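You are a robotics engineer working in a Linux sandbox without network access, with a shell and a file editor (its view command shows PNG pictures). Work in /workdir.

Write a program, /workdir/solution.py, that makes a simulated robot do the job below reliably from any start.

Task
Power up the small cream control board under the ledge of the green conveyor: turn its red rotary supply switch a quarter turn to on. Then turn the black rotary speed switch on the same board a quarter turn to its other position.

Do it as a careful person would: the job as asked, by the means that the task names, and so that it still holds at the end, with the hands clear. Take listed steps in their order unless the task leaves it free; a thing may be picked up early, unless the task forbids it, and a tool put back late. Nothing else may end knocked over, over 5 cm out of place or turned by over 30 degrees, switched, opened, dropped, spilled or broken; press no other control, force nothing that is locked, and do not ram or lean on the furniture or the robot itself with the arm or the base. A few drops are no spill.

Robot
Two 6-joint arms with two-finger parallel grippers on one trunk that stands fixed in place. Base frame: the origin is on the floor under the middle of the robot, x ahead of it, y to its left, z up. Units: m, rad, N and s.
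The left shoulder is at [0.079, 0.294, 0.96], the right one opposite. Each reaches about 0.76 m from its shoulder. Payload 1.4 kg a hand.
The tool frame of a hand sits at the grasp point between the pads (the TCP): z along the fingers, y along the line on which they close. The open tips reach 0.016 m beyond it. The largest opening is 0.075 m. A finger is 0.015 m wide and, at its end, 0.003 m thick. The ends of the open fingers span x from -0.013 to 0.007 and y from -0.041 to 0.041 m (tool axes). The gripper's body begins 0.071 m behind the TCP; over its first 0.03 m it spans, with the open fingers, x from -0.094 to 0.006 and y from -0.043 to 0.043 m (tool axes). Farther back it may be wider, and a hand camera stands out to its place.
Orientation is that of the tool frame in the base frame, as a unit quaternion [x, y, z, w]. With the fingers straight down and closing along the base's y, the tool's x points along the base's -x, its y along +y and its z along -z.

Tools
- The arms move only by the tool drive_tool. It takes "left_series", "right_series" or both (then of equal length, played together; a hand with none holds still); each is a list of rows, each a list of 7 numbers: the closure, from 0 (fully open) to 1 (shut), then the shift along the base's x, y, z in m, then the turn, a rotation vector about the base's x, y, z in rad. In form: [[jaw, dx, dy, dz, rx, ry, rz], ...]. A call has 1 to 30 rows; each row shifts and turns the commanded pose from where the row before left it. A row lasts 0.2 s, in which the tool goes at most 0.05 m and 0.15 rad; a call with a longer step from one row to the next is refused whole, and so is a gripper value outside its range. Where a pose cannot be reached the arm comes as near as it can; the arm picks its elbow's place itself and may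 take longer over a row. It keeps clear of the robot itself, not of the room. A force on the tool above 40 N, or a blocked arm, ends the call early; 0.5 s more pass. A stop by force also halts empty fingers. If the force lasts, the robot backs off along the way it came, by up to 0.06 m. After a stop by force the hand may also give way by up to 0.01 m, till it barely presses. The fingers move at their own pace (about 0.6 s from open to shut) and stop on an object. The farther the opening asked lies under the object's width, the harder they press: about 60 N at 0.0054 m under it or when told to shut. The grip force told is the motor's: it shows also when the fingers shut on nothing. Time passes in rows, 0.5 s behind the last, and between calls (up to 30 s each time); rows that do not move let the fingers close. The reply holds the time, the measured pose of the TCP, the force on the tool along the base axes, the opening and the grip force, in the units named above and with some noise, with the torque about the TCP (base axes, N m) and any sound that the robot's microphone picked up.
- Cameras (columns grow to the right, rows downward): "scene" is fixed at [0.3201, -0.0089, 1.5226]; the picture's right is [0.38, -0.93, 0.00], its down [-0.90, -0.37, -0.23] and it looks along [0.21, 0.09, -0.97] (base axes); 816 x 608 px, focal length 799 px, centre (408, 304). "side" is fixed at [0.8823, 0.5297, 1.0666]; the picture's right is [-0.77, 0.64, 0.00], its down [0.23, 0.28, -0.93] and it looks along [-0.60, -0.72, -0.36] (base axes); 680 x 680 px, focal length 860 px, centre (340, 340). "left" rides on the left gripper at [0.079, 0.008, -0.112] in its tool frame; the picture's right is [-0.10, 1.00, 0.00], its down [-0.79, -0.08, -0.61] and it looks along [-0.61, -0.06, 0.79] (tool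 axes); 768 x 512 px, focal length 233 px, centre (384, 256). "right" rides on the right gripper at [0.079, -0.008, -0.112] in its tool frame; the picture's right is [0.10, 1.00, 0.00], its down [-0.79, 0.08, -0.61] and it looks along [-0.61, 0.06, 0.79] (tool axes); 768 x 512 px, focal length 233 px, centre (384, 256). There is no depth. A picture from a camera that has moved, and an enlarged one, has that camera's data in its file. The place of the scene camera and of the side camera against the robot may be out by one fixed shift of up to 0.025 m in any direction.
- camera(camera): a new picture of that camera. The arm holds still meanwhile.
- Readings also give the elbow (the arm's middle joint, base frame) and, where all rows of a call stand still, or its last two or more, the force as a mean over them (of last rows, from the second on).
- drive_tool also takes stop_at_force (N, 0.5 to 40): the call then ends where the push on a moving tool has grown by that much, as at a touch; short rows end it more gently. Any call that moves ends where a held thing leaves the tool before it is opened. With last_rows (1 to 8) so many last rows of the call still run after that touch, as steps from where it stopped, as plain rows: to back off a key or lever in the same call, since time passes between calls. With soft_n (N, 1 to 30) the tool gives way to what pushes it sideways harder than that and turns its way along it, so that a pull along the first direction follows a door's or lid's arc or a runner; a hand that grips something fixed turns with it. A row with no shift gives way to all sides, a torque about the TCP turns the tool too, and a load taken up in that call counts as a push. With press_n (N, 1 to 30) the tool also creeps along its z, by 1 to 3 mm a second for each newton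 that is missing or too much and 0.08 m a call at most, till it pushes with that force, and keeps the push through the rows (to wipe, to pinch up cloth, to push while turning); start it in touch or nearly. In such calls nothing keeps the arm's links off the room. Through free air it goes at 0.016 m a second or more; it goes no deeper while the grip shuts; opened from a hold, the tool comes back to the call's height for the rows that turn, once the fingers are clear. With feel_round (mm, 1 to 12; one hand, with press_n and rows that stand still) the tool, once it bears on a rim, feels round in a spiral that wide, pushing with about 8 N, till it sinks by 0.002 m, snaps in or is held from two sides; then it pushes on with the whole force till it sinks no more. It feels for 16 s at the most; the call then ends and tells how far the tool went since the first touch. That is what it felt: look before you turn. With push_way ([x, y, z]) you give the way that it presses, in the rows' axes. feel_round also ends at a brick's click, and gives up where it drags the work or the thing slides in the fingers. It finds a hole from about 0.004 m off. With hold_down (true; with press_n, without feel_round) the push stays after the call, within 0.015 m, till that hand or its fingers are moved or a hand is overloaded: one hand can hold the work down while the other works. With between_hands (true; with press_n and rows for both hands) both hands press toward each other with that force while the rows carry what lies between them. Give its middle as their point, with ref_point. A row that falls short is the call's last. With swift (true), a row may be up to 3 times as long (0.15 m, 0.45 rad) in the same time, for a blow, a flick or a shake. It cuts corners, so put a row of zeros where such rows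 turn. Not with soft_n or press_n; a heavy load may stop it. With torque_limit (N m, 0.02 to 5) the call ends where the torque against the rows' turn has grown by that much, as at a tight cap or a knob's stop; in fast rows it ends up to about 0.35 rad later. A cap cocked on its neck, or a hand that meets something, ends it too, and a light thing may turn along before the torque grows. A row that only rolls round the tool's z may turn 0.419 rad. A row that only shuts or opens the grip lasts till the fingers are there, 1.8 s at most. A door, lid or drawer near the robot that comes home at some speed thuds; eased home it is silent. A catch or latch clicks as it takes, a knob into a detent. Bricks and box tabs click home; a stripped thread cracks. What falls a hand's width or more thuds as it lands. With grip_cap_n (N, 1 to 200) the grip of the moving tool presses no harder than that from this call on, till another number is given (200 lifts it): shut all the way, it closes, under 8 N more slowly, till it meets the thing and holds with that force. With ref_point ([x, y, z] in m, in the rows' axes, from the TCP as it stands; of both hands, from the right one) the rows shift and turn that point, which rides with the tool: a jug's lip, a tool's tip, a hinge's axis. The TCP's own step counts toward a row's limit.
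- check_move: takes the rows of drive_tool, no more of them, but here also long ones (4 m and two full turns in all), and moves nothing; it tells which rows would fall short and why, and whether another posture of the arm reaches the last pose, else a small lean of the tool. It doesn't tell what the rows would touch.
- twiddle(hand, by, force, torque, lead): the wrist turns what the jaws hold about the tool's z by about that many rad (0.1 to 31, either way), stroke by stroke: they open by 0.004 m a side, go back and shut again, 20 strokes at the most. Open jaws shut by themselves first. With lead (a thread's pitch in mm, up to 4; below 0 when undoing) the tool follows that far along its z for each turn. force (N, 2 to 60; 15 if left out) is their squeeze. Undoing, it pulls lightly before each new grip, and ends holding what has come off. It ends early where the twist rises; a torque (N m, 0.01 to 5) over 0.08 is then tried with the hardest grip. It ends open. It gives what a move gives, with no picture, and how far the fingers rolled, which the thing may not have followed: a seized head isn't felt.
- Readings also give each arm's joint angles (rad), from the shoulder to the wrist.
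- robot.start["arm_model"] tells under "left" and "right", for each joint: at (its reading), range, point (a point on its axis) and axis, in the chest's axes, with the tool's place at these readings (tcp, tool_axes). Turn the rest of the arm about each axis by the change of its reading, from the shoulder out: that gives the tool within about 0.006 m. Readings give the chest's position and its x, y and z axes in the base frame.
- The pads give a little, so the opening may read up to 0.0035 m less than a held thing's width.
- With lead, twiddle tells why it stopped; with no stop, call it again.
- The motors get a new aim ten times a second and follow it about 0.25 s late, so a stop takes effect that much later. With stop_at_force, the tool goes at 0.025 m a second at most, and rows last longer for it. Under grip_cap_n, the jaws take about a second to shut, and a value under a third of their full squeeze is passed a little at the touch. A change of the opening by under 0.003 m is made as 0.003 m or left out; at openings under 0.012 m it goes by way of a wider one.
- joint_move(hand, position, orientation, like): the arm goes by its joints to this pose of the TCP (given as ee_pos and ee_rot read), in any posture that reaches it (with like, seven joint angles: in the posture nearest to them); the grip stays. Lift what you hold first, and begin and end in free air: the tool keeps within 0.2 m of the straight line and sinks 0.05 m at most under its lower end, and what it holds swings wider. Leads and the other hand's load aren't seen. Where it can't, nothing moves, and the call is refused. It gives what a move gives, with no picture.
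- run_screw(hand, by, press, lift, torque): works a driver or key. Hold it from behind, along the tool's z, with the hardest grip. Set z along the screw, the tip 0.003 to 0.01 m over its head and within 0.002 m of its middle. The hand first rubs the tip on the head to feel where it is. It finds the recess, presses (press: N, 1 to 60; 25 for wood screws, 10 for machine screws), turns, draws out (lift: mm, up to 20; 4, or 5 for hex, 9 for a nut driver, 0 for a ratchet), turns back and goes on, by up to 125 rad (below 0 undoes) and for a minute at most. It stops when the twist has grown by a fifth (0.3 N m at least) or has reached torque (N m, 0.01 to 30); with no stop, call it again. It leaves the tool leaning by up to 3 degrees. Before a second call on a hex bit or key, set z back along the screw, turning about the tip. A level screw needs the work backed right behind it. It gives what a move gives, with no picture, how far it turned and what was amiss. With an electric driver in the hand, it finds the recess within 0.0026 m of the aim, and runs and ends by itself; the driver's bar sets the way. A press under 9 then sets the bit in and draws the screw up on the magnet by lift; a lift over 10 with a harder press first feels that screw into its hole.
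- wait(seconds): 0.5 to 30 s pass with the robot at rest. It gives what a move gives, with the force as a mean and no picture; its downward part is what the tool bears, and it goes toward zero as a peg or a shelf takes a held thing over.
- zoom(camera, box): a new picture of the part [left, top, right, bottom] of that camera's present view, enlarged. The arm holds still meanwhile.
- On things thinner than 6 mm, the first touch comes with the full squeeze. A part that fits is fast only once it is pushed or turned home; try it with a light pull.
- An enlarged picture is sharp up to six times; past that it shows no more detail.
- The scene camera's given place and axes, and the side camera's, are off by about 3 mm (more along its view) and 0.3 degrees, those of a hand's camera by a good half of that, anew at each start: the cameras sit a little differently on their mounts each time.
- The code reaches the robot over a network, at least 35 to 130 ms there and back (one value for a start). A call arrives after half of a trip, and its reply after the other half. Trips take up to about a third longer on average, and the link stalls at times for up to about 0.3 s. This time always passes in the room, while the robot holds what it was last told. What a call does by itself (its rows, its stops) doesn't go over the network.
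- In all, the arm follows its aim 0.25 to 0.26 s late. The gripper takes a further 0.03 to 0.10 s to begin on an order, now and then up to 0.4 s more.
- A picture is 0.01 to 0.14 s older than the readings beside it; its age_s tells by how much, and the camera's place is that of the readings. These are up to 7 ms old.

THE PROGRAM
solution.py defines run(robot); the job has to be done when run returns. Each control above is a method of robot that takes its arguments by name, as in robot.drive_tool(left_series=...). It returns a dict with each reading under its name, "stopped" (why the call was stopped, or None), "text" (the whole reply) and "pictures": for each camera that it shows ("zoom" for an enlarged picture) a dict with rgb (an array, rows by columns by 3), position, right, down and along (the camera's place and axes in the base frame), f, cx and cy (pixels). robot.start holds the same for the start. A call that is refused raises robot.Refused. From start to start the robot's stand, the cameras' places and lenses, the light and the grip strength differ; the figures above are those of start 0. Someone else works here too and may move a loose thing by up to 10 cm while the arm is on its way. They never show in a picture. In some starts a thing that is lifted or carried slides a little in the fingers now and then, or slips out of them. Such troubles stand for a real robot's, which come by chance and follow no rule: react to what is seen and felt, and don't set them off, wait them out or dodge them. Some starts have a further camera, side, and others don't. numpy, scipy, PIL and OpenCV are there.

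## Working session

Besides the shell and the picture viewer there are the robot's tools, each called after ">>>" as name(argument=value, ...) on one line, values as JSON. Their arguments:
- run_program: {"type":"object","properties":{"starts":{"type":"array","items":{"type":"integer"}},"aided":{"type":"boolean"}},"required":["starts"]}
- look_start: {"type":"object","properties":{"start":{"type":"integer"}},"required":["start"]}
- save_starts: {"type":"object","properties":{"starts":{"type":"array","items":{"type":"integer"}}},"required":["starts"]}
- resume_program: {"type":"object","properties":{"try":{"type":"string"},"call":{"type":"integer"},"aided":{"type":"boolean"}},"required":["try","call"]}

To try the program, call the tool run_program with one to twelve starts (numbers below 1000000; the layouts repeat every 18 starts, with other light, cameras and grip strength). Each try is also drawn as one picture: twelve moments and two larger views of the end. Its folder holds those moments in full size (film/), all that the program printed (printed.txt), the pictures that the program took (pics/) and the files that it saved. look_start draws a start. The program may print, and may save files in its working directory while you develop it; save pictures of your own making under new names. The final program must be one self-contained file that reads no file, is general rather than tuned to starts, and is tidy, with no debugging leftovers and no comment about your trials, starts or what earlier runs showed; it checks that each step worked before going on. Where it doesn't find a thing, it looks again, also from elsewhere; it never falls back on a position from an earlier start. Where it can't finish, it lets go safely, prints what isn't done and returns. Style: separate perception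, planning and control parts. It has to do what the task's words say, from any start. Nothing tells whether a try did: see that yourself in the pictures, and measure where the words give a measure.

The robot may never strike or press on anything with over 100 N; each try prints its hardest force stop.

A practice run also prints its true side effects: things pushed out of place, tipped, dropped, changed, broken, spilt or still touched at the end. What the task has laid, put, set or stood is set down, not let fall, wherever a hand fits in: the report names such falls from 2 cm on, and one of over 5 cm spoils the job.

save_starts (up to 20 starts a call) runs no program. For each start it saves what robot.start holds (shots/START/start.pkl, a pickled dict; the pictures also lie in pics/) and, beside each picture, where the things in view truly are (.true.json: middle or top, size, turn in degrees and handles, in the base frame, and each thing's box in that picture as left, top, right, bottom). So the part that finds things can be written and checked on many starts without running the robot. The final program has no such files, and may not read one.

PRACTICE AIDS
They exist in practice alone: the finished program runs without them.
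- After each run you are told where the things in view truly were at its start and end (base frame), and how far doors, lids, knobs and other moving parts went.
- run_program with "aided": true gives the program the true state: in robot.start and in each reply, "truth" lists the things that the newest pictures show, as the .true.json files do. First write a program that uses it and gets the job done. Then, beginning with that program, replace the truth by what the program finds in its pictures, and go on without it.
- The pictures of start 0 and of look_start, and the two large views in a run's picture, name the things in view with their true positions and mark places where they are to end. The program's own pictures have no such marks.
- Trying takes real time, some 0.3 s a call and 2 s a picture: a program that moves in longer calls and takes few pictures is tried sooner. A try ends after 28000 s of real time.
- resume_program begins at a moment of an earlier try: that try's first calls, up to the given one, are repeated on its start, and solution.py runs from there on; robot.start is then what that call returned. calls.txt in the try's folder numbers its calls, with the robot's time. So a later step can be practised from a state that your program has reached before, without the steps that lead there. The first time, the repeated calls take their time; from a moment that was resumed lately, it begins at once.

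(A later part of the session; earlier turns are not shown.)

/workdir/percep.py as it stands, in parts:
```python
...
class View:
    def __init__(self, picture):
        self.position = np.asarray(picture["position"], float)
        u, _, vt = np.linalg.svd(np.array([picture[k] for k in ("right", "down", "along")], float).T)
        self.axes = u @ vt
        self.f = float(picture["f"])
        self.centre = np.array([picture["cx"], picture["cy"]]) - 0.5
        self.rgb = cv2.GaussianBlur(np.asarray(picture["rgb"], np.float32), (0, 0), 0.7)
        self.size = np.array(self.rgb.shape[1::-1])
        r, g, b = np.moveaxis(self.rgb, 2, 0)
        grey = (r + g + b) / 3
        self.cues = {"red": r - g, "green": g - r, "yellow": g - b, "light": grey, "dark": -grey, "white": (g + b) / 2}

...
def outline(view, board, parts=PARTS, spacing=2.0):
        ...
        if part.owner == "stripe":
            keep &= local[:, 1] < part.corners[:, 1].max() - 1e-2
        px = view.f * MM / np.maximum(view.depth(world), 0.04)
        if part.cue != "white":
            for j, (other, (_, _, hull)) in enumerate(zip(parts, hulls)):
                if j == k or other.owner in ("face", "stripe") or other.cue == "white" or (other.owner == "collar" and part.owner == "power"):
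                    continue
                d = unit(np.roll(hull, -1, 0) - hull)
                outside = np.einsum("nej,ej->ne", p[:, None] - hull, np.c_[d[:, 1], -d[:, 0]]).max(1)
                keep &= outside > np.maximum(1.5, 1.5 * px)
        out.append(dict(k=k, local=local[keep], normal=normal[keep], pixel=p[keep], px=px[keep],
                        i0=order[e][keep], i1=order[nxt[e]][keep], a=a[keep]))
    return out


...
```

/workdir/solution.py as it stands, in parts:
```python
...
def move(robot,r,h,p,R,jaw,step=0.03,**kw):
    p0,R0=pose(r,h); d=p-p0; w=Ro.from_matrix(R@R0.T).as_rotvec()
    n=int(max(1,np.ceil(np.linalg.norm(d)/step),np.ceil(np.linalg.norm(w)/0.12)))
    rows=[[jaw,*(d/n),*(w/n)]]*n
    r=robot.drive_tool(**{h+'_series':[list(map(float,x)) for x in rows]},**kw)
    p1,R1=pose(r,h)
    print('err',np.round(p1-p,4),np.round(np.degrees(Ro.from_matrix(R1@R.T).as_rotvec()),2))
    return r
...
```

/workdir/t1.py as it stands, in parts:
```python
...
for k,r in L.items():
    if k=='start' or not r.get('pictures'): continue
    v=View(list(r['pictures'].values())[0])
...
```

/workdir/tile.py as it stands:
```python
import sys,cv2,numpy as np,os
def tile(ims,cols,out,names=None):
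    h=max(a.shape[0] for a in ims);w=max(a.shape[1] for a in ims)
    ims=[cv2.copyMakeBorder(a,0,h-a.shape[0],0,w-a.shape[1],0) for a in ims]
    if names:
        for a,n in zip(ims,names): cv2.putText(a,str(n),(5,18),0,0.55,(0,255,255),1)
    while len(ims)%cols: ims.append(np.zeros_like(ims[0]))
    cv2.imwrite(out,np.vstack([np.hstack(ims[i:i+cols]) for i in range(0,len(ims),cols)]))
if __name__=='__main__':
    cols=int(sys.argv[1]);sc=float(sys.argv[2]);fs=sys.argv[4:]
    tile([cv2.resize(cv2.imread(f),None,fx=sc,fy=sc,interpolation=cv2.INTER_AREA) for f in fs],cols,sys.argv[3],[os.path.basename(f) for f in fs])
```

```bash
cd /workdir; python3 - <<'E'
import pickle
L=pickle.load(open('runs/002_start8/log.pkl','rb'))
for k,r in L[:10]: print(k,[x for x in r.keys()])
E
cat > core.py <<'E'
"""Turn the conveyor board's supply switch on, then its speed switch to the other position.

Perception fits a model of the board to camera pictures, planning turns a fitted board into
tool poses, and control steers a hand to them, looking again after each move.
"""
import itertools
from dataclasses import dataclass, field

import cv2
import numpy as np
from scipy.ndimage import gaussian_filter1d, map_coordinates
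from scipy.spatial.transform import Rotation

MM = 1e-3
DEG = np.pi / 180
X, Y, Z = np.eye(3)


def turn(vector):
    return Rotation.from_rotvec(vector).as_matrix()


def turn_between(start, end):
    return Rotation.from_matrix(end @ start.T).as_rotvec()


def unit(vector):
    return vector / np.linalg.norm(vector, axis=-1, keepdims=True)


@dataclass
class Pose:
    """A place and three axes (the columns) in the base frame."""
    origin: np.ndarray
    axes: np.ndarray

    def place(self, points):
        return self.origin + np.asarray(points) @ self.axes.T

    def local(self, points):
        return (np.asarray(points) - self.origin) @ self.axes


# ----------------------------------------------------------------------------------------------
# The board's shape, in mm. Its x runs along the row of controls from the supply switch's axle,
# its y up the sloping face and its z out of the face. A switch's angle counts clockwise from
# the pointer at nine o'clock (OFF, SLOW) to the pointer at twelve (ON, FAST).
# ----------------------------------------------------------------------------------------------

ALONG_ROW = {"power": 0.0, "start": 62.0, "stop": 124.0, "speed": 192.0}
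SWITCHES = ("power", "speed")
QUARTER = 90 * DEG
FACE_SLOPE = 30 * DEG
FACE_ENDS, FACE_FOOT, FACE_TOP = (-35.0, 340.0), -41.9, 50.0
DISC_TOP, WING_TOP, WING_THICKNESS = 6.8, 29.4, 10.9
BUTTON_RADIUS = 11.8
POINTER_SPAN = (-16.2, -3.8)


@dataclass
class Part:
    """A convex piece of the board, and the colour cue that is higher on it than around it."""
    owner: str
    kind: str
    cue: str
    corners: np.ndarray

    @property
    def turns(self):
        return self.kind in ("wing", "pointer")


def ring(radius, *heights):
    angles = np.arange(24) * 15 * DEG
    return np.array([(radius * np.cos(a), radius * np.sin(a), h) for h in heights for a in angles])


def block(xs, ys, zs):
    return np.array(list(itertools.product(xs, ys, zs)), float)


def board_parts():
    half, bevel = WING_THICKNESS / 2, 2.1
    long, short, wide, narrow = (-18, 18), (bevel - 18, 18 - bevel), (-half, half), (bevel - half, half - bevel)
    sides = (DISC_TOP, WING_TOP - bevel)
    wing = np.r_[block(long, narrow, sides), block(short, wide, sides), block(short, narrow, [WING_TOP])]
    pointer = block(POINTER_SPAN, (-1.15, 1.15), [WING_TOP + 0.15])
    cap = np.r_[ring(BUTTON_RADIUS, 3.0, 10.2), ring(9.3, 12.7)]
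    parts = [Part("face", "foot", "light", block(FACE_ENDS, (FACE_FOOT, FACE_TOP), [0])),
             Part("face", "stripe", "red", block(FACE_ENDS, (45.5, FACE_TOP), [0])),
             Part("display", "display", "dark", block((235.4, 333.0), (-20.8, 20.8), (0, 1.3))),
             Part("power", "collar", "yellow", ring(19.8, 0.0, 1.0))]
    for name, cue in (("start", "green"), ("stop", "red")):
        parts.append(Part(name, "button", cue, cap + ALONG_ROW[name] * X))
    for name, cue in (("power", "red"), ("speed", "dark")):
        axle = ALONG_ROW[name] * X
        parts += [Part(name, "disc", cue, ring(15.6, 1.0, DISC_TOP) + axle),
                  Part(name, "wing", cue, wing + axle),
                  Part(name, "pointer", "white", pointer + axle)]
    return parts


PARTS = board_parts()
BLOB_MIDDLE = {name: ALONG_ROW[name] * X + height * Z for name, height in (("power", 14), ("start", 7), ("stop", 7))}


@dataclass
class Board:
    """The board's pose and the angles of its switches."""
    pose: Pose
    angle: dict = field(default_factory=lambda: dict.fromkeys(SWITCHES, 0.0))

    @property
    def normal(self):
        return self.pose.axes[:, 2]

    def place(self, points, turning_with=None):
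        """Base-frame places of points of the board, or of points that turn with a switch."""
        if turning_with:
            axle = ALONG_ROW[turning_with] * X
            points = axle + (points - axle) @ turn(self.angle[turning_with] * Z)
        return self.pose.place(MM * points)

    def on_axle(self, name, height):
        return self.place(ALONG_ROW[name] * X + height * Z)

    def nudged(self, step, about):
        """The board shifted by step[:3], turned by step[3:6], its switches turned by step[6:]."""
        spin = turn(step[3:6])
        pose = Pose(about + spin @ (self.pose.origin - about) + step[:3], spin @ self.pose.axes)
        return Board(pose, {name: self.angle[name] + by for name, by in zip(SWITCHES, step[6:])})


# ----------------------------------------------------------------------------------------------
# Perception
# ----------------------------------------------------------------------------------------------

GOOD_FIT = 0.7          # share of the model's visible outline that has to lie on edges
FIT_STAGES = (          # the kinds of parts used, and how far to search for their edges (mm)
    (("button", "disc", "collar"), (6, 4)),
    (("button", "disc", "collar", "stripe", "display"), (10, 8, 5)),
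    (("button", "disc", "collar", "stripe", "display", "foot"), (3, 2)),
)


class View:
    """A picture with its camera, its colour cues and the hand's solids that stand in it."""

    def __init__(self, picture, solids=()):
        u, _, vt = np.linalg.svd(np.array([picture[key] for key in ("right", "down", "along")], float).T)
        self.pose = Pose(np.asarray(picture["position"], float), u @ vt)
        self.f = float(picture["f"])
        self.centre = np.array([picture["cx"], picture["cy"]], float) - 0.5
        self.rgb = cv2.GaussianBlur(np.asarray(picture["rgb"], np.float32), (0, 0), 0.7)
        self.size = np.array(self.rgb.shape[1::-1])
        red, green, blue = np.moveaxis(self.rgb, 2, 0)
        grey = (red + green + blue) / 3
        self.cues = {"red": red - green, "green": green - red, "yellow": green - blue,
                     "light": grey, "dark": -grey, "white": (green + blue) / 2}
        self.screens = [pixels[hull_order(pixels)] for pixels in map(self.project, solids)]

    def project(self, points):
        local = self.pose.local(points)
        return self.centre + self.f * local[..., :2] / np.maximum(local[..., 2:], 0.01)

    def pixels_per_mm(self, points):
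        return self.f * MM / np.maximum(self.pose.local(points)[..., 2], 0.01)

    def point_at(self, pixel, depth):
        return self.pose.place(depth * np.r_[(pixel - self.centre) / self.f, 1.0])

    def shows(self, points):
        """Which points lie in the picture and clear of the hand."""
        pixels = self.project(points)
        shown = np.all((pixels > 3) & (pixels < self.size - 4), axis=1) & (self.pose.local(points)[:, 2] > 0.04)
        for screen in self.screens:
            shown &= distance_outside(screen, pixels) > 2 * self.pixels_per_mm(points)
        return shown

    def sample(self, cue, pixels):
        return map_coordinates(self.cues[cue], [pixels[..., 1], pixels[..., 0]], order=1, mode="nearest")


def hull_order(pixels):
    return cv2.convexHull(pixels.astype(np.float32), returnPoints=False, clockwise=False)[:, 0]


def outward_normals(hull):
    along = unit(np.roll(hull, -1, axis=0) - hull)
    return np.c_[along[:, 1], -along[:, 0]]


def distance_outside(hull, pixels):
    return np.einsum("nej,ej->ne", pixels[:, None] - hull, outward_normals(hull)).max(axis=1)


def hand_solids(tool, opening):
    """Corners of the two fingers and of the gripper's body."""
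    inner = opening / 2
    finger = np.r_[block((-0.013, 0.003), (inner, inner + 0.003), [0.016]),
                   block((-0.06, 0.006), (inner, inner + 0.022), [-0.071])]
    body = block((-0.094, 0.006), (-0.045, 0.045), (-0.101, -0.071))
    return [tool.place(solid) for solid in (finger, finger * (1, -1, 1), body)]


@dataclass
class Marks:
    """Model points that should show at the given pixels, measured along the given directions."""
    part: Part
    points: np.ndarray
    pixels: np.ndarray
    directions: np.ndarray
    sought: int = 0

    def placed(self, board):
        return board.place(self.points, self.part.owner if self.part and self.part.turns else None)

    def misses(self, view, board):
        return np.sum((view.project(self.placed(board)) - self.pixels) * self.directions, axis=1)


def adjust(view, board, marks, slack, freedom, rounds=3):
    """Robust damped least squares on the board's pose and its switches' angles.

    slack is the miss (mm) from which a mark counts less; freedom damps the eight steps.
    """
    def misses(candidate):
        return np.concatenate([m.misses(view, candidate) for m in marks])

    for _ in range(rounds):
        points = np.concatenate([m.placed(board) for m in marks])
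        about, miss = points.mean(axis=0), misses(board)
        slopes = np.array([(misses(board.nudged(1e-5 * e, about)) - miss) / 1e-5 for e in np.eye(8)])
        weighted = slopes / (np.maximum(slack * view.pixels_per_mm(points), 0.4) ** 2 + miss ** 2)
        board = board.nudged(-np.linalg.solve(weighted @ slopes.T + np.diag(freedom ** -2.0), weighted @ miss), about)
    return board


def visible_outline(view, board, part, hulls):
    """Evenly spaced model points on a part's silhouette that nothing covers, with their normals."""
    order, hull = hulls[id(part)]
    corners = part.corners[order]
    sides = np.roll(corners, -1, axis=0) - corners
    lengths = np.linalg.norm(sides, axis=1)
    ends = np.cumsum(lengths)
    spacing = np.clip(ends[-1] / 50, 1.0, 5.0)
    run = np.arange(spacing / 2, ends[-1], spacing)
    side = np.searchsorted(ends, run)
    points = corners[side] + sides[side] * (1 - (ends[side] - run) / lengths[side])[:, None]
    placed = board.place(points, part.owner if part.turns else None)
    pixels, keep = view.project(placed), view.shows(placed)
    if part.owner == "face":
        keep &= points[:, 1] < part.corners[:, 1].min() + 0.01
    if part.kind != "pointer":
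        margin = 1.5 * np.maximum(view.pixels_per_mm(placed), 1)
        for other in PARTS:
            if other is not part and other.kind in ("button", "disc", "wing", "display"):
                keep &= distance_outside(hulls[id(other)][1], pixels) > margin
    return points[keep], placed[keep], outward_normals(hull)[side][keep]


def find_edges(view, cue, placed, normals, reach):
    """Where the cue drops most steeply along each outward normal, and whether that is an edge."""
    pixels = view.project(placed)
    span = np.maximum(reach * view.pixels_per_mm(placed), 2.5)
    steps, step = np.linspace(-1, 1, 41, retstep=True)
    profile = view.sample(cue, pixels[:, None] + (span[:, None] * steps)[..., None] * normals[:, None])
    drop = -gaussian_filter1d(profile, 1.5, axis=1, order=1, mode="nearest") / (span * step)[:, None]
    before, here, after = drop[:, :-2], drop[:, 1:-1], drop[:, 2:]
    peaks = np.where((here >= before) & (here >= after), here * (1 - 0.4 * steps[1:-1] ** 2), 0)
    best = (np.arange(len(pixels)), peaks.argmax(axis=1))
    fine = 0.5 * (after[best] - before[best]) / np.maximum(2 * here[best] - before[best] - after[best], 1e-6)
    offset = (steps[1:-1][best[1]] + step * fine.clip(-1, 1)) * span
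    return pixels + offset[:, None] * normals, peaks[best] > 2.0


def edge_marks(view, board, reach, kinds=None):
    hulls = {}
    for part in PARTS:
        pixels = view.project(board.place(part.corners, part.owner if part.turns else None))
        order = hull_order(pixels)
        hulls[id(part)] = order, pixels[order]
    marks = []
    for part in PARTS:
        if (kinds is None or part.kind in kinds) and len(hulls[id(part)][0]) > 2:
            points, placed, normals = visible_outline(view, board, part, hulls)
            if len(points):
                pixels, found = find_edges(view, part.cue, placed, normals, reach)
                marks.append(Marks(part, points[found], pixels[found], normals[found], len(points)))
    return marks


def fit_edges(view, board, reaches, kinds=None):
    freedom = np.r_[[0.01] * 3, [2 * DEG] * 3, [6 * DEG] * 2]
    for reach in reaches:
        marks = edge_marks(view, board, reach, kinds)
        if sum(len(m.points) for m in marks) >= 15:
            board = adjust(view, board, marks, 0.15 * reach, freedom)
    return board


def share_on_edges(view, board, marks, fewest):
    """The share of the sought outline that lies within a millimetre or a pixel of an edge."""
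    hits = sum(np.sum(np.abs(m.misses(view, board)) < np.maximum(view.pixels_per_mm(m.placed(board)), 1))
               for m in marks)
    return hits / max(sum(m.sought for m in marks), fewest)


def pointer_angle(view, board, name):
    """The angle at which a white line best stands out from a wing's top, or None if none does."""
    line = block(np.linspace(POINTER_SPAN[0] + 1, POINTER_SPAN[1] - 1, 8), [0], [WING_TOP]) + ALONG_ROW[name] * X
    strips = np.concatenate([line, line + 3.2 * Y, line - 3.2 * Y, line + 17 * X])
    best, best_contrast = None, 12.0
    for angle in np.arange(-20, 111, 3) * DEG:
        placed = Board(board.pose, {name: angle}).place(strips, name)
        if view.shows(placed[:len(line)]).all():
            white, *around = view.sample("white", view.project(placed)).reshape(4, -1)
            contrast = np.mean(white - np.max(around, axis=0))
            if contrast > best_contrast:
                best, best_contrast = angle, contrast
    return best


@dataclass
class Sighting:
    """A board fitted to one picture, how well it fits, and the switches whose pointers were read."""
    board: Board
    quality: float
    read: set


def fit_board(view, board):
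    for kinds, reaches in FIT_STAGES:
        board = fit_edges(view, board, reaches, kinds)
    pointers = {name: pointer_angle(view, board, name) for name in SWITCHES}
    pointers = {name: angle for name, angle in pointers.items() if angle is not None}
    board = fit_edges(view, Board(board.pose, {**board.angle, **pointers}), (3, 2, 2))
    marks = edge_marks(view, board, 2)
    controls = [m for m in marks if m.part.owner in ALONG_ROW]
    quality = min(share_on_edges(view, board, marks, 120), share_on_edges(view, board, controls, 40))
    read = {name for name in pointers
            if share_on_edges(view, board, [m for m in marks if m.part.owner == name and m.part.turns], 25) > 0.6}
    return Sighting(board, quality, read)


def colour_blobs(view, channel, purity):
    """Middles and radii (pixels) of the compact patches in which one colour channel dominates."""
    own = view.rgb[..., channel]
    mask = (own - np.delete(view.rgb, channel, axis=2).max(axis=2) > purity * (own + 20)).astype(np.uint8)
    mask = cv2.morphologyEx(mask, cv2.MORPH_OPEN, np.ones((3, 3), np.uint8))
    _, _, stats, middles = cv2.connectedComponentsWithStats(mask)
    return [(middle, np.sqrt(area / np.pi)) for (_, _, width, height, area), middle in zip(stats[1:], middles[1:])
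            if area >= 20 and area > 0.3 * max(width, height) ** 2]


def fit_blobs(view, board, blobs, freedom):
    """The board that puts the named controls on their blobs, or None if their sizes gainsay it."""
    marks = [Marks(None, np.array([BLOB_MIDDLE[name]] * 2), np.array([middle] * 2), np.eye(2))
             for name, (middle, _) in blobs.items()]
    board = adjust(view, board, marks, 2.0, freedom, rounds=12)
    for (name, (_, radius)), mark in zip(blobs.items(), marks):
        scale = view.pixels_per_mm(mark.placed(board))[0]
        size = radius / scale / (17.5 if name == "power" else BUTTON_RADIUS)
        if not 0.7 < size < 1.45 or np.abs(mark.misses(view, board)).max() > 4 * scale:
            return None
    return board


def first_guesses(view, expected):
    """Boards that explain a green blob and the red blobs beside it."""
    facing_robot = Pose(np.zeros(3), turn(FACE_SLOPE * Y) @ np.c_[-Y, Z, -X])
    like = expected or Board(facing_robot)
    freedom = np.r_[[0.1] * 3, 1 * DEG, 1 * DEG, (2 if expected else 15) * DEG, 1, 1]
    reds = colour_blobs(view, 0, 0.45)
    for green in colour_blobs(view, 1, 0.22):
        spot = view.point_at(green[0], view.f * BUTTON_RADIUS * MM / green[1])
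        if expected and np.linalg.norm(spot - expected.place(BLOB_MIDDLE["start"])) > 0.15:
            continue
        board = Board(Pose(spot - like.pose.axes @ (MM * BLOB_MIDDLE["start"]), like.pose.axes), like.angle)
        near = [red for red in reds if np.linalg.norm(red[0] - green[0]) < 9 * green[1] and red[1] > 0.5 * green[1]]
        choices = [{"power": a, "stop": b} for a, b in itertools.permutations(near, 2)]
        choices += [{name: red} for red in near for name in ("power", "stop")]
        for choice in choices:
            guess = fit_blobs(view, board, {"start": green, **choice}, freedom)
            if guess and guess.normal @ like.normal > np.cos(50 * DEG):
                yield guess
    if expected:
        yield expected


def sight_board(view, expected=None):
    """The best fit of the board to a picture, or None if no fit is good."""
    best = None
    for guess in itertools.islice(first_guesses(view, expected), 12):
        sighting = fit_board(view, guess)
        if sighting.quality > (best.quality if best else GOOD_FIT):
            best = sighting
        if sighting.quality > 0.85:
            break
    return best


# ----------------------------------------------------------------------------------------------
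# Planning
# ----------------------------------------------------------------------------------------------

PAD = np.array([-0.003, 0.0, 0.008])    # middle of the gripping part of the pads, tool frame
LEAN = 11 * DEG                         # brings the offset wrist onto the switch's axle
SURVEY, NEAR, HOVER, GRIP = 140.0, 75.0, 48.0, 21.5     # heights of the pads over the face, mm
FULL_OPENING, RELEASE_OPENING = 0.075, 0.045
ANGLE_TOLERANCE = 6 * DEG


def wing_pose(board, name, angle, height):
    """The tool pose with the pads on a switch's axle, square to its wing as it lies at that angle."""
    upright = np.c_[-Y, -X, -Z]
    axes = board.pose.axes @ turn((QUARTER - angle) * Z) @ upright @ turn(-LEAN * Y)
    return Pose(board.on_axle(name, height) - axes @ PAD, axes)


def wing_angle_of(board, tool):
    """The angle of a wing that lies flat between the pads."""
    across = board.pose.axes.T @ tool.axes[:, 1]
    return np.arctan2(-across[0], -across[1])


def pose_error(board, tool, goal):
    """The pads' way to their goal, in mm along the board's axes, and the turn that is left."""
    shift = board.pose.axes.T @ (goal.place(PAD) - tool.place(PAD)) / MM
    return shift, np.linalg.norm(turn_between(tool.axes, goal.axes))


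def hand_for(board, name):
    middle = (board.on_axle("power", 0) + board.on_axle("speed", 0))[1] / 2
    side = board.on_axle(name, 0)[1] if abs(middle) < 0.15 else middle
    return "left" if side > 0 else "right"


def parking_pose(side):
    """Fingers down, in front of the hand's own shoulder."""
    return Pose(np.array([0.32, 0.27 if side == "left" else -0.27, 0.97]), np.c_[-X, Y, -Z])


def search_poses(side):
    """Poses near the body from which a hand's camera looks ahead and down."""
    sign = 1 if side == "left" else -1
    return [Pose(np.array([0.40, sign * out, height]), turn(sign * swing * Z) @ turn(-pitch * Y) @ np.c_[-X, Y, -Z])
            for out, height, pitch, swing in ((0.14, 0.88, 40 * DEG, 0), (0.30, 0.85, 50 * DEG, 15 * DEG))]


def closure_for(opening):
    return 1 - opening / FULL_OPENING


def even_rows(closure, shift, spin, stride=0.03, swing=0.12):
    """Equal rows that add up to a shift and a turn, then one that lets the arm settle."""
    count = int(np.ceil(max(np.linalg.norm(shift) / stride, np.linalg.norm(spin) / swing, 1)))
    row = [float(v) for v in (closure, *(shift / count), *(spin / count))]
    return [row] * count + still_rows(closure, 1)


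def still_rows(closure, count):
    return [[float(closure)] + [0.0] * 6] * count


# ----------------------------------------------------------------------------------------------
# Control
# ----------------------------------------------------------------------------------------------

class Failure(Exception):
    """A step did not work."""


class Hand:
    """One arm with its gripper and camera."""

    def __init__(self, robot, side):
        self.robot, self.side = robot, side
        self.reading = robot.start
        self.closure = 0.0

    @property
    def tool(self):
        return Pose(np.array(self.reading[self.side + "_ee_pos"], float),
                    Rotation.from_quat(self.reading[self.side + "_ee_rot"]).as_matrix())

    @property
    def opening(self):
        return self.reading[self.side + "_grip_width"]

    def drive(self, rows, **options):
        """Plays the rows and returns why they were stopped, if they were."""
        for first in range(0, len(rows), 30):
            self.reading = self.robot.drive_tool(**{self.side + "_series": rows[first:first + 30]}, **options)
            if self.reading["stopped"]:
                break
        return self.reading["stopped"]

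    def move_to(self, goal, stride=0.03, **options):
        tool = self.tool
        rows = even_rows(self.closure, goal.origin - tool.origin, turn_between(tool.axes, goal.axes), stride)
        return self.drive(rows, **options)

    def travel_to(self, goal):
        stopped = self.move_to(goal)
        if stopped:
            raise Failure(f"the {self.side} arm was stopped on its way ({stopped})")

    def set_opening(self, opening):
        self.closure = closure_for(opening)
        self.drive(still_rows(self.closure, 4))

    def view(self):
        picture = self.robot.camera(camera=self.side)["pictures"][self.side]
        return View(picture, hand_solids(self.tool, self.opening))


class SwitchTurner:
    """Works one switch with one hand.

    The arm's readings are off by an amount that changes with its posture, so the board is kept
    as this hand's camera last saw it: poses planned from that carry the same error.
    """

    def __init__(self, hand, name, board):
        self.hand, self.name, self.board = hand, name, board

    def look(self):
        sighting = sight_board(self.hand.view(), self.board)
        if sighting:
            self.board = sighting.board
        TRACE(self, sighting)
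        return sighting

    def read_angle(self, places):
        """The switch's angle, read from the first of the (angle, height) places that shows it."""
        for angle, height in places:
            self.hand.travel_to(wing_pose(self.board, self.name, angle, height))
            sighting = self.look()
            if sighting and self.name in sighting.read:
                return self.board.angle[self.name]
        raise Failure(f"the {self.name} switch could not be made out")

    def survey(self):
        return self.read_angle([(QUARTER, SURVEY), (0.6 * QUARTER, 0.8 * SURVEY), (0.2 * QUARTER, SURVEY)])

    def line_up(self, angle):
        """Brings the open fingers just over the wing, correcting by what the camera sees."""
        for height in (NEAR,) + (HOVER,) * 6:
            self.hand.travel_to(wing_pose(self.board, self.name, angle, height))
            if not self.look():
                return False
            shift, spin = pose_error(self.board, self.hand.tool, wing_pose(self.board, self.name, angle, HOVER))
            if np.linalg.norm(shift[:2]) < 3 and abs(shift[2]) < 6 and spin < 2.5 * DEG:
                return True
        return np.linalg.norm(shift[:2]) < 6 and spin < 5 * DEG

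    def straddle(self, angle):
        """Lowers the open fingers to both sides of the wing."""
        for _ in range(6):
            self.hand.move_to(wing_pose(self.board, self.name, angle, GRIP), stride=0.005, stop_at_force=20)
            self.look()
            shift, spin = pose_error(self.board, self.hand.tool, wing_pose(self.board, self.name, angle, GRIP))
            if np.linalg.norm(shift[:2]) < 2 and abs(shift[2]) < 2 and spin < 2 * DEG:
                return True
        return np.linalg.norm(shift[:2]) < 4 and abs(shift[2]) < 4 and spin < 4 * DEG

    def grip(self):
        self.hand.set_opening(0.0)
        return abs(self.hand.opening - WING_THICKNESS * MM) < 0.005

    def twist(self, goal):
        for _ in range(9):
            self.look()
            tool = self.hand.tool
            left = goal - wing_angle_of(self.board, tool)
            if abs(left) < 1.5 * DEG:
                break
            left = np.clip(left, -15 * DEG, 15 * DEG)
            rows = even_rows(self.hand.closure, np.zeros(3), -left * self.board.normal, swing=0.08)
            axle = self.board.on_axle(self.name, GRIP) - tool.origin
            if self.hand.drive(rows, ref_point=axle.tolist(), torque_limit=1.0):
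                break

    def let_go(self):
        """Opens the fingers and draws them straight off the board."""
        self.hand.set_opening(RELEASE_OPENING)
        tool = self.hand.tool
        height = self.board.pose.local(tool.place(PAD))[2] / MM
        self.hand.move_to(Pose(tool.origin + max(NEAR - height, 0) * MM * self.board.normal, tool.axes), stride=0.012)
        self.hand.set_opening(FULL_OPENING)

    def turn_to(self, goal, angle):
        """Turns the switch from its angle to the goal, until it is seen to stay there."""
        for _ in range(4):
            if abs(angle - goal) < ANGLE_TOLERANCE:
                return
            try:
                if self.line_up(angle) and self.straddle(angle) and self.grip():
                    self.twist(goal)
            finally:
                self.let_go()
            angle = self.survey()
        if abs(angle - goal) >= ANGLE_TOLERANCE:
            raise Failure(f"the {self.name} switch stands {abs(angle - goal) / DEG:.0f} degrees from its position")


def find_board(robot, hands):
    """Looks for the board with the fixed cameras, then with the hands' cameras from several poses."""
    def views():
        fixed = [name for name in ("scene", "side") if name in robot.start["pictures"]]
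        for name in fixed:
            yield View(robot.camera(camera=name)["pictures"][name])
        for hand in hands.values():
            for pose in search_poses(hand.side):
                hand.travel_to(pose)
                yield hand.view()
            hand.travel_to(parking_pose(hand.side))

    for view in views():
        sighting = sight_board(view)
        if sighting:
            return sighting.board
    raise Failure("the control board was not found")


def run(robot):
    hands = {side: Hand(robot, side) for side in ("left", "right")}
    to_do = list(SWITCHES)
    try:
        for hand in hands.values():
            hand.travel_to(parking_pose(hand.side))
        board = find_board(robot, hands)
        for name in SWITCHES:
            hand = hands[hand_for(board, name)]
            turner = SwitchTurner(hand, name, board)
            angle = turner.survey()
            goal = QUARTER if name == "power" or angle < QUARTER / 2 else 0.0
            turner.turn_to(goal, angle)
            hand.travel_to(parking_pose(hand.side))
            to_do.remove(name)
        print("Done: the supply switch is on and the speed switch is in its other position.")
    except (Failure, robot.Refused) as problem:
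        print(f"Not done: the {' and the '.join(to_do)} switch, because {problem}.")
E
cat > devtail.py <<'E'


# ---- development only ----
import pickle, time
_LOG = []
def TRACE(t, s):
    tool = t.hand.tool
    p = t.board.pose.local(tool.place(PAD)) / MM - ALONG_ROW[t.name] * X
    ang = wing_angle_of(t.board, tool)
    tilt = t.board.pose.axes.T @ turn_between(wing_pose(t.board, t.name, ang, 0).axes, tool.axes) / DEG
    print(f"   look {t.name} q={s.quality if s else -1:.2f} read={sorted(s.read) if s else None} knob={t.board.angle[t.name]/DEG:.1f} pad={p.round(1)} tool={ang/DEG:.1f} tilt={tilt[:2].round(1)} org={(t.board.pose.origin*1000).round(1)}")
class _Spy:
    def __init__(s, r): s._r = r; s.start = r.start; s.Refused = r.Refused; s.n = 0; _LOG.append(('start', {}, r.start))
    def __getattr__(s, name):
        def call(**kw):
            r = getattr(s._r, name)(**kw); s.n += 1
            _LOG.append((name, kw, r))
            if name in ('drive_tool', 'wait'):
                for h in ('left', 'right'):
                    rows = kw.get(h + '_series')
                    if rows:
                        tot = np.sum(rows, 0)
                        extra = [l for l in r['text'].split('\n') if not l.startswith(('left', 'right', 'chest', 'clock'))]
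                        print(f"{s.n} t={r['clock']} {h} n={len(rows)} jaw={rows[-1][0]:.2f} d={(tot[1:4]*1000).round(1)} w={np.linalg.norm(tot[4:])/DEG:.1f} F={r[h+'_force']} T={r[h+'_ft_torque']} w={r[h+'_grip_width']} g={r[h+'_gripper_force']} stop={r['stopped']} {extra}")
            return r
        return call
_run = run
def run(robot):
    t0 = time.process_time()
    try:
        _run(_Spy(robot))
    finally:
        print('cpu', round(time.process_time() - t0, 1))
        pickle.dump(_LOG, open('log.pkl', 'wb'))
E
cat > dbg.py <<'E'
from core import *
import core
def draw(view,board,zoom=1):
    im=cv2.resize(view.rgb[:,:,::-1].clip(0,255).astype(np.uint8),None,fx=zoom,fy=zoom,interpolation=cv2.INTER_CUBIC)
    P=lambda p:tuple(np.int32(((p+.5)*zoom-.5)*16))
    for s in view.screens: cv2.polylines(im,[np.int32(np.clip((s+.5)*zoom,-1e4,1e4))],True,(0,255,255),1)
    if board is None: return im
    for m in edge_marks(view,board,2):
        X=m.placed(board)
        for p,e,t in zip(view.project(X),m.misses(view,board),np.maximum(view.pixels_per_mm(X),1)):
            cv2.circle(im,P(p),14,(255,255,0) if abs(e)<t else (255,0,255),-1,cv2.LINE_AA,4)
    return im
B0=np.array([[0,-1,0],[.5,0,np.sqrt(.75)],[-np.sqrt(.75),0,.5]]).T
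def desc(s,O):
    if not s: return 'NONE'
    b=s.board
    return f"q={s.quality:.2f} d={np.round((b.pose.origin-O)*1000,1)} r={(turn_between(B0,b.pose.axes)/DEG).round(1)} ang={[round(float(a/DEG),1) for a in b.angle.values()]} {sorted(s.read)}"
def toolof(r,h): return Pose(np.array(r[h+'_ee_pos']),Rotation.from_quat(r[h+'_ee_rot']).as_matrix())
E
cat > t2.py <<'E'
import pickle,json,time,sys
from dbg import *
from tile import tile
for i in range(18):
    s=pickle.load(open(f'shots/{i}/start.pkl','rb'))
    O=np.array(json.load(open(f'shots/{i}/pics/000_scene.true.json'))['things'][0]['pivot'])
    for c in('scene','side'):
        t=time.time();print(i,c,desc(sight_board(View(s['pictures'][c])),O),round(time.time()-t,2))
L=pickle.load(open('runs/002_start8/log.pkl','rb'));O=np.array([.728,.104,.697]);ims=[]
for k,r in L:
    if 'left_ee_pos' in r: last=r
    if k.startswith('cam'):
        h=k.split()[1];v=View(r['pictures'][h],hand_solids(toolof(last,h),.075))
        s=sight_board(v,Board(Pose(O+[.01,.015,-.015],B0)));print(k,desc(s,O),'|',desc(sight_board(v),O))
        if '0.06' in k: ims.append(draw(v,s and s.board))
tile(ims,2,'view/a.png')
E
python3 t2.py
```

```text
start ['stopped', 'text', 'clock', 'left_ee_pos', 'left_ee_rot', 'left_force', 'left_ft_torque', 'left_grip_width', 'left_gripper_force', 'left_joint angles', 'left_elbow', 'right_ee_pos', 'right_ee_rot', 'right_force', 'right_ft_torque', 'right_grip_width', 'right_gripper_force', 'right_joint angles', 'right_elbow', 'chest position', 'chest axes', 'truth', 'pictures', 'arm_model']
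sceneall ['stopped', 'text', '1.53 times; it has an f, cx and cy of its own', 'truth', 'pictures']
sceneP ['stopped', 'text', '5.07 times; it has an f, cx and cy of its own', 'truth', 'pictures']
sceneS ['stopped', 'text', '5.43 times; it has an f, cx and cy of its own', 'truth', 'pictures']
sideall ['stopped', 'text', '1.65 times; it has an f, cx and cy of its own', 'truth', 'pictures']
sideP ['stopped', 'text', '4.69 times; it has an f, cx and cy of its own', 'truth', 'pictures']
sideS ['stopped', 'text', '5.67 times; it has an f, cx and cy of its own', 'truth', 'pictures']
left 0.16 0 ['stopped', 'text', 'clock', 'left_ee_pos', 'left_ee_rot', 'left_force', 'left_ft_torque', 'left_grip_width', 'left_gripper_force', 'left_joint angles', 'left_elbow', 'right_ee_pos', 'right_ee_rot', 'right_force', 'right_ft_torque', 'right_grip_width', 'right_gripper_force', 'right_joint angles', 'right_elbow', "left joints allow a turn about the tool's z of", 'chest position', 'chest axes', 'truth', 'pictures']
cam left 0.16 0 ['stopped', 'text', 'taken', 'truth', 'pictures']
left 0.1 0 ['stopped', 'text', 'clock', 'left_ee_pos', 'left_ee_rot', 'left_force', 'left_ft_torque', 'left_grip_width', 'left_gripper_force', 'left_joint angles', 'left_elbow', 'right_ee_pos', 'right_ee_rot', 'right_force', 'right_ft_torque', 'right_grip_width', 'right_gripper_force', 'right_joint angles', 'right_elbow', "left joints allow a turn about the tool's z of", 'chest position', 'chest axes', 'truth', 'pictures']
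0 scene q=0.96 d=[ 9.   3.9 15.8] r=[0.2 0.3 0.1] ang=[-0.8, -1.1] ['power', 'speed'] 0.3
0 side NONE 0.16
1 scene q=0.96 d=[-10.6 -12.2  17.1] r=[-0.4 -0.  -0.1] ang=[-0.5, -0.0] ['power', 'speed'] 0.18
1 side q=0.88 d=[-7.7 -8.2  9.1] r=[ 0.4 -0.1 -0.2] ang=[0.1, -4.2] ['power', 'speed'] 0.71
2 scene q=0.98 d=[-7.8  5.7  9.5] r=[-0.  -0.3  0.2] ang=[0.3, 0.5] ['power', 'speed'] 0.36
2 side NONE 0.23
3 scene q=0.92 d=[-5.9 -9.7 10.1] r=[0.2 0.1 0.2] ang=[-0.0, -0.2] ['power', 'speed'] 0.19
3 side q=0.94 d=[ -4.1 -15.1  14. ] r=[-0.   0.  -0.1] ang=[-0.4, -0.4] ['power', 'speed'] 0.19
4 scene q=0.99 d=[-5.8 -5.3 15.5] r=[0.2 0.4 0.2] ang=[-2.2, -1.4] ['power', 'speed'] 0.2
4 side q=0.83 d=[-8.4  0.   4.8] r=[ 0.7  0.2 -0.1] ang=[-0.4, 0.9] ['power'] 0.21
5 scene q=0.98 d=[-1.4  4.6  6.3] r=[-0.6 -0.1 -0.2] ang=[-0.9, -1.0] ['power', 'speed'] 0.18
5 side NONE 0.08
6 scene q=0.93 d=[ -2.5 -10.5   8. ] r=[ 0.1 -0.   0.1] ang=[-0.8, -0.5] ['power', 'speed'] 0.17
6 side NONE 0.11
7 scene q=0.95 d=[ -0.9 -12.7  14.9] r=[-0.1  0.  -0.3] ang=[-0.3, -0.9] ['power', 'speed'] 0.21
7 side q=0.88 d=[-3.5 -9.  13.2] r=[ 0.  0. -0.] ang=[-0.5, -0.3] ['power', 'speed'] 0.18
8 scene q=0.98 d=[ -5.4 -16.6   8.2] r=[-0.2  0.2  0.1] ang=[0.2, 0.2] ['power', 'speed'] 0.21
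8 side q=0.96 d=[ -2.8 -11.3  13.2] r=[0.1 0.1 0.1] ang=[-0.8, -0.6] ['power', 'speed'] 0.2
9 scene q=0.91 d=[-8.6  4.8 11.7] r=[ 0.3 -0.1  0.2] ang=[0.7, 0.7] ['power', 'speed'] 0.29
9 side q=0.74 d=[-13.2  12.2   4.9] r=[ 0.9 -0.1 -0.4] ang=[-0.4, 2.9] [] 0.43
10 scene q=0.92 d=[15.  -4.9 10.7] r=[-0.8 -0.1 -0.1] ang=[-2.3, -1.7] ['power', 'speed'] 0.18
10 side q=0.82 d=[13.5 -8.1  5.2] r=[-0.6 -0.4  0.2] ang=[-0.8, 0.1] [] 0.2
11 scene q=0.99 d=[ 5.4 -5.   6.3] r=[-0.2  0.5 -0.3] ang=[-1.1, -0.5] ['power', 'speed'] 0.19
11 side q=0.84 d=[ 6.7 -5.5 -1. ] r=[-0.3  0.2  0.2] ang=[-1.2, 0.5] [] 0.45
12 scene q=0.93 d=[ 8.  -3.6  9. ] r=[-0.8  0.2 -0. ] ang=[-0.2, 1.1] ['power', 'speed'] 0.19
12 side q=0.95 d=[12.  -4.7  9.3] r=[-0.1  0.1  0.1] ang=[-0.4, -0.8] ['power', 'speed'] 0.19
13 scene q=0.98 d=[-12.4   5.5   8.6] r=[-0.2  0.5 -0.1] ang=[-1.4, -1.5] ['power', 'speed'] 0.19
13 side q=0.96 d=[-11.5  10.5   9.8] r=[0.  0.1 0.3] ang=[-0.7, -0.3] ['power', 'speed'] 0.2
14 scene q=0.89 d=[-9.9  8.3  7.7] r=[-0.1 -0.  -0.1] ang=[0.8, 1.9] ['power', 'speed'] 0.19
14 side q=0.95 d=[-8.2 10.6  9.4] r=[ 0.1 -0.1  0. ] ang=[-0.8, -0.5] ['power', 'speed'] 0.19
15 scene q=0.99 d=[-6.6  7.  15.1] r=[-0.7  0.1 -0.1] ang=[-2.0, -0.9] ['power', 'speed'] 0.18
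15 side NONE 0.11
16 scene q=0.97 d=[-11.3   8.5  12.3] r=[-0.3 -0.  -0. ] ang=[0.5, 0.6] ['power', 'speed'] 0.18
16 side NONE 0.11
17 scene q=0.95 d=[-8.5 11.9 14.9] r=[ 0.4 -0.3 -0.1] ang=[0.4, 0.1] ['power', 'speed'] 0.19
17 side NONE 0.08
cam left 0.16 0 q=0.95 d=[-2.1 -2.7  4.7] r=[ 1.7 -0.9 -0.2] ang=[0.2, -0.2] ['power', 'speed'] | q=0.95 d=[-2.1 -2.7  4.7] r=[ 1.7 -0.9 -0.2] ang=[0.2, -0.2] ['power', 'speed']
cam left 0.1 0 q=0.97 d=[-2.4 -0.1  3.7] r=[ 1.6 -0.8  0.1] ang=[0.1, -0.0] ['power', 'speed'] | q=0.97 d=[-2.4 -0.1  3.7] r=[ 1.6 -0.8  0.1] ang=[0.1, -0.0] ['power', 'speed']
cam left 0.1 -90 q=0.99 d=[-2.1 -3.4  3.3] r=[ 1.5 -0.5  0. ] ang=[-0.6, 0.0] ['power'] | q=0.99 d=[-2.1 -3.4  3.3] r=[ 1.5 -0.5  0. ] ang=[-0.6, 0.0] ['power']
cam left 0.06 -90 q=1.00 d=[-2.6 -4.4  2.8] r=[ 1.5 -0.6 -0.2] ang=[-0.1, 0.0] ['power'] | q=1.00 d=[-2.6 -4.4  2.8] r=[ 1.5 -0.6 -0.2] ang=[-0.1, 0.0] ['power']
cam left 0.06 0 q=0.98 d=[-4.4 -4.3  3. ] r=[ 1.7 -0.8 -0.1] ang=[0.3, 0.3] ['power', 'speed'] | q=0.98 d=[-4.4 -4.3  3. ] r=[ 1.7 -0.8 -0.1] ang=[0.3, 0.3] ['power', 'speed']
cam left 0.16 0 q=0.92 d=[-2.4 -3.1  4.8] r=[ 1.6 -0.8 -0.2] ang=[0.1, -0.0] ['power', 'speed'] | q=0.92 d=[-2.4 -3.1  4.8] r=[ 1.6 -0.8 -0.2] ang=[0.1, -0.0] ['power', 'speed']
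cam right 0.16 0 q=0.86 d=[2.3 2.2 2.3] r=[ 2.3  0.7 -1.2] ang=[1.6, 1.1] ['power', 'speed'] | q=0.86 d=[2.3 2.2 2.3] r=[ 2.3  0.7 -1.2] ang=[1.6, 1.1] ['power', 'speed']
cam right 0.1 0 q=0.90 d=[3.9 0.5 2.4] r=[ 2.4  0.7 -1.5] ang=[-0.2, 1.8] ['power', 'speed'] | q=0.90 d=[3.9 0.5 2.4] r=[ 2.4  0.7 -1.5] ang=[-0.2, 1.8] ['power', 'speed']
cam right 0.1 -90 q=0.80 d=[ 2.3 -0.5  3.2] r=[ 2.1  1.2 -1.6] ang=[-1.2, -1.5] ['speed'] | q=0.80 d=[ 2.3 -0.5  3.2] r=[ 2.1  1.2 -1.6] ang=[-1.2, -1.5] ['speed']
cam right 0.06 -90 q=0.81 d=[ 5.1 -3.6  3.2] r=[ 2.1  1.  -1.9] ang=[-0.0, -1.1] ['speed'] | q=0.81 d=[ 5.1 -3.6  3.2] r=[ 2.1  1.  -1.9] ang=[-0.0, -1.1] ['speed']
cam right 0.06 0 q=0.90 d=[ 5.9 -1.   5.3] r=[ 2.4  0.2 -1.7] ang=[0.6, 1.0] ['power', 'speed'] | q=0.90 d=[ 5.9 -1.   5.3] r=[ 2.4  0.2 -1.7] ang=[0.6, 1.0] ['power', 'speed']
cam right 0.16 0 q=0.84 d=[3.2 2.3 3.6] r=[ 2.4  0.6 -1.3] ang=[1.0, 0.4] ['power', 'speed'] | q=0.84 d=[3.2 2.3 3.6] r=[ 2.4  0.6 -1.3] ang=[1.0, 0.4] ['power', 'speed']
```

View /workdir/view/a.png

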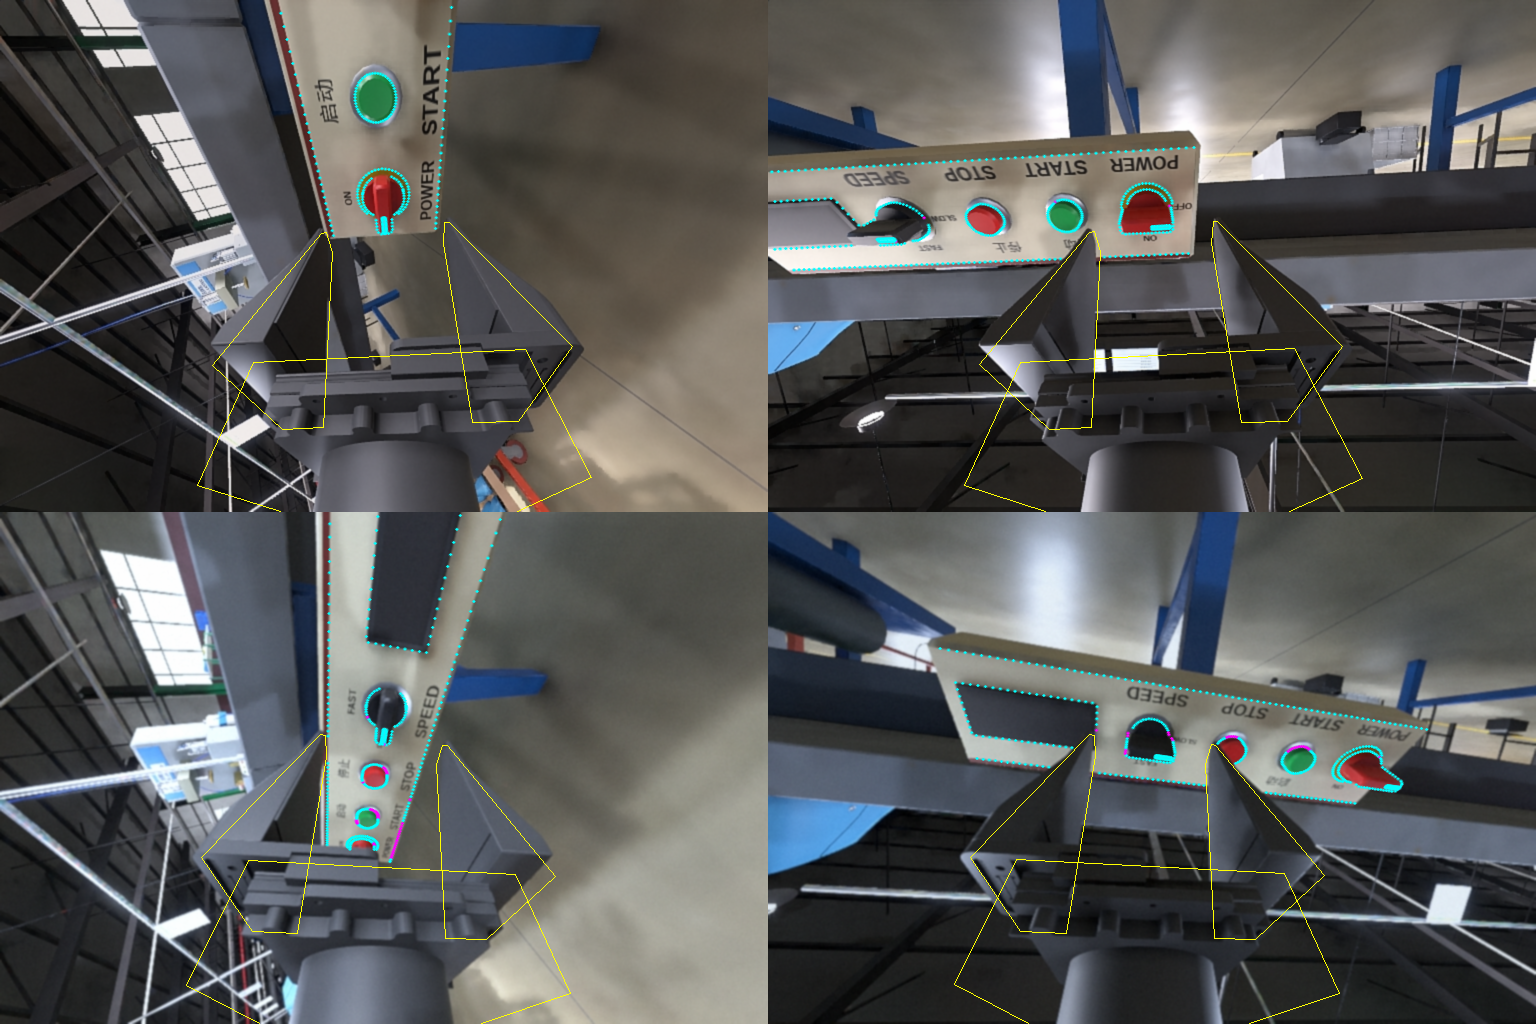

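```bash
cd /workdir; cat core.py devtail.py > solution.py
```

```text
(no output)
```

>>> run_program(starts=[1])

```text
start 1: the program ran to its end; ended at 77 s after 63 calls; force stops 0; side effects: none; picture: runs/003_start1/film.png
truly, at the start (base frame, m): right conveyor power switch middle [0.716, 0.154, 0.704], turned to 0.0 degrees (shut 0.0, open 90.0); right conveyor speed switch middle [0.716, -0.038, 0.704], turned to 0.0 degrees (shut 0.0, open 90.0)
truly, at the end (base frame, m): right conveyor power switch middle [0.716, 0.154, 0.704], turned to 88.9 degrees (shut 0.0, open 90.0); right conveyor speed switch middle [0.716, -0.038, 0.704], turned to 90.0 degrees (shut 0.0, open 90.0)
truly, parts that move: right conveyor power switch turns from 0 (shut) to 90 (open) degrees: 0 at the start, 0 to 88.9 on the way, 88.9 at the end; right conveyor speed switch turns from 0 (shut) to 90 (open) degrees: 0 at the start, 0 to 90 on the way, 90 at the end; right conveyor start button slides from 0 (shut) to 4 (open) mm: -0 at the start, -0 to -0 on the way, -0 at the end; right conveyor stop button slides from 0 (shut) to 4 (open) mm: -0 at the start, -0 to -0 on the way, -0 at the end
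15.0 F=[1.6, 0.9, -0.4] T=[-0.08, -0.53, 0.12] w=0.0109 g=59.9 stop=None []
   look speed q=0.78 read=['speed'] knob=14.9 pad=[-0.4 -0.7 20.9] tool=13.2 tilt=[-1.  -0.1] org=[724.3 146.2 679.2]
46 t=56.9 right n=5 jaw=1.00 d=[0. 0. 0.] w=15.0 F=[0.7, 2.5, -0.2] T=[-0.03, -0.48, 0.21] w=0.0109 g=60.2 stop=None []
   look speed q=-1.00 read=None knob=14.9 pad=[-0.2 -1.9 20.8] tool=28.2 tilt=[-1.  -0.2] org=[724.3 146.2 679.2]
48 t=58.8 right n=5 jaw=1.00 d=[0. 0. 0.] w=15.0 F=[2.6, 2.6, 0.5] T=[-0.25, -0.18, -0.04] w=0.0109 g=60.0 stop=None []
   look speed q=0.80 read=['power', 'speed'] knob=42.3 pad=[-1.3 -1.1 20.7] tool=43.0 tilt=[-0.4  0.2] org=[723.9 145.  676.4]
50 t=61.0 right n=5 jaw=1.00 d=[0. 0. 0.] w=15.0 F=[-1.1, 0.8, 1.1] T=[-0.36, -0.04, -0.32] w=0.0109 g=59.8 stop=None []
   look speed q=0.90 read=['power', 'speed'] knob=59.1 pad=[-1.1 -0.5 20.7] tool=58.3 tilt=[-0.2  0.5] org=[723.3 145.6 674.2]
52 t=62.9 right n=5 jaw=1.00 d=[0. 0. 0.] w=15.0 F=[0.8, 3.0, -0.4] T=[-0.41, -0.22, -0.42] w=0.0109 g=59.8 stop=None []
   look speed q=0.93 read=['power', 'speed'] knob=73.6 pad=[-1.1 -0.3 20.5] tool=73.3 tilt=[0.4 0.5] org=[722.6 146.2 673. ]
54 t=64.9 right n=5 jaw=1.00 d=[0. 0. 0.] w=15.0 F=[2.5, 4.1, -0.3] T=[-0.37, 0.02, -0.54] w=0.0109 g=59.9 stop=None ['heard: click']
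   look speed q=0.93 read=['power', 'speed'] knob=88.9 pad=[-1.2  0.  20.4] tool=88.2 tilt=[1.  0.7] org=[722.1 146.9 672. ]
56 t=66.2 right n=2 jaw=1.00 d=[0. 0. 0.] w=1.8 F=[7.1, 5.7, 0.2] T=[-0.56, 0.23, -0.47] w=0.0109 g=59.2 stop=None []
   look speed q=0.92 read=['power', 'speed'] knob=90.3 pad=[-1.4 -0.  20.7] tool=90.0 tilt=[0.9 0.6] org=[722.3 146.8 671.9]
58 t=68.2 right n=4 jaw=0.40 d=[0. 0. 0.] w=0.0 F=[5.2, 3.4, -2.0] T=[-0.15, 0.11, -0.05] w=0.0449 g=0.1 stop=None []
59 t=70.0 right n=6 jaw=0.40 d=[-46.4  -0.5  29.7] w=0.0 F=[5.4, 2.9, -4.1] T=[-0.02, 0.09, 0.04] w=0.0449 g=0.0 stop=None []
60 t=71.7 right n=4 jaw=0.00 d=[0. 0. 0.] w=0.0 F=[4.9, 2.7, -3.5] T=[-0.01, 0.05, 0.02] w=0.075 g=0.0 stop=None []
61 t=73.1 right n=4 jaw=0.00 d=[-52.7   2.9  47.6] w=1.5 F=[4.3, 1.9, -4.8] T=[0.0, 0.0, 0.04] w=0.075 g=0.1 stop=None []
   look speed q=0.87 read=['power', 'speed'] knob=89.7 pad=[  1.7  11.7 137.6] tool=90.3 tilt=[0.5 0.6] org=[716.2 148.9 666.3]
63 t=77.2 right n=16 jaw=0.00 d=[-288.5 -225.3  206.4] w=68.9 F=[-0.1, -0.3, -1.8] T=[-0.02, -0.03, -0.01] w=0.075 g=0.1 stop=None []
Done: the supply switch is on and the speed switch is in its other position.
cpu 6.2
```

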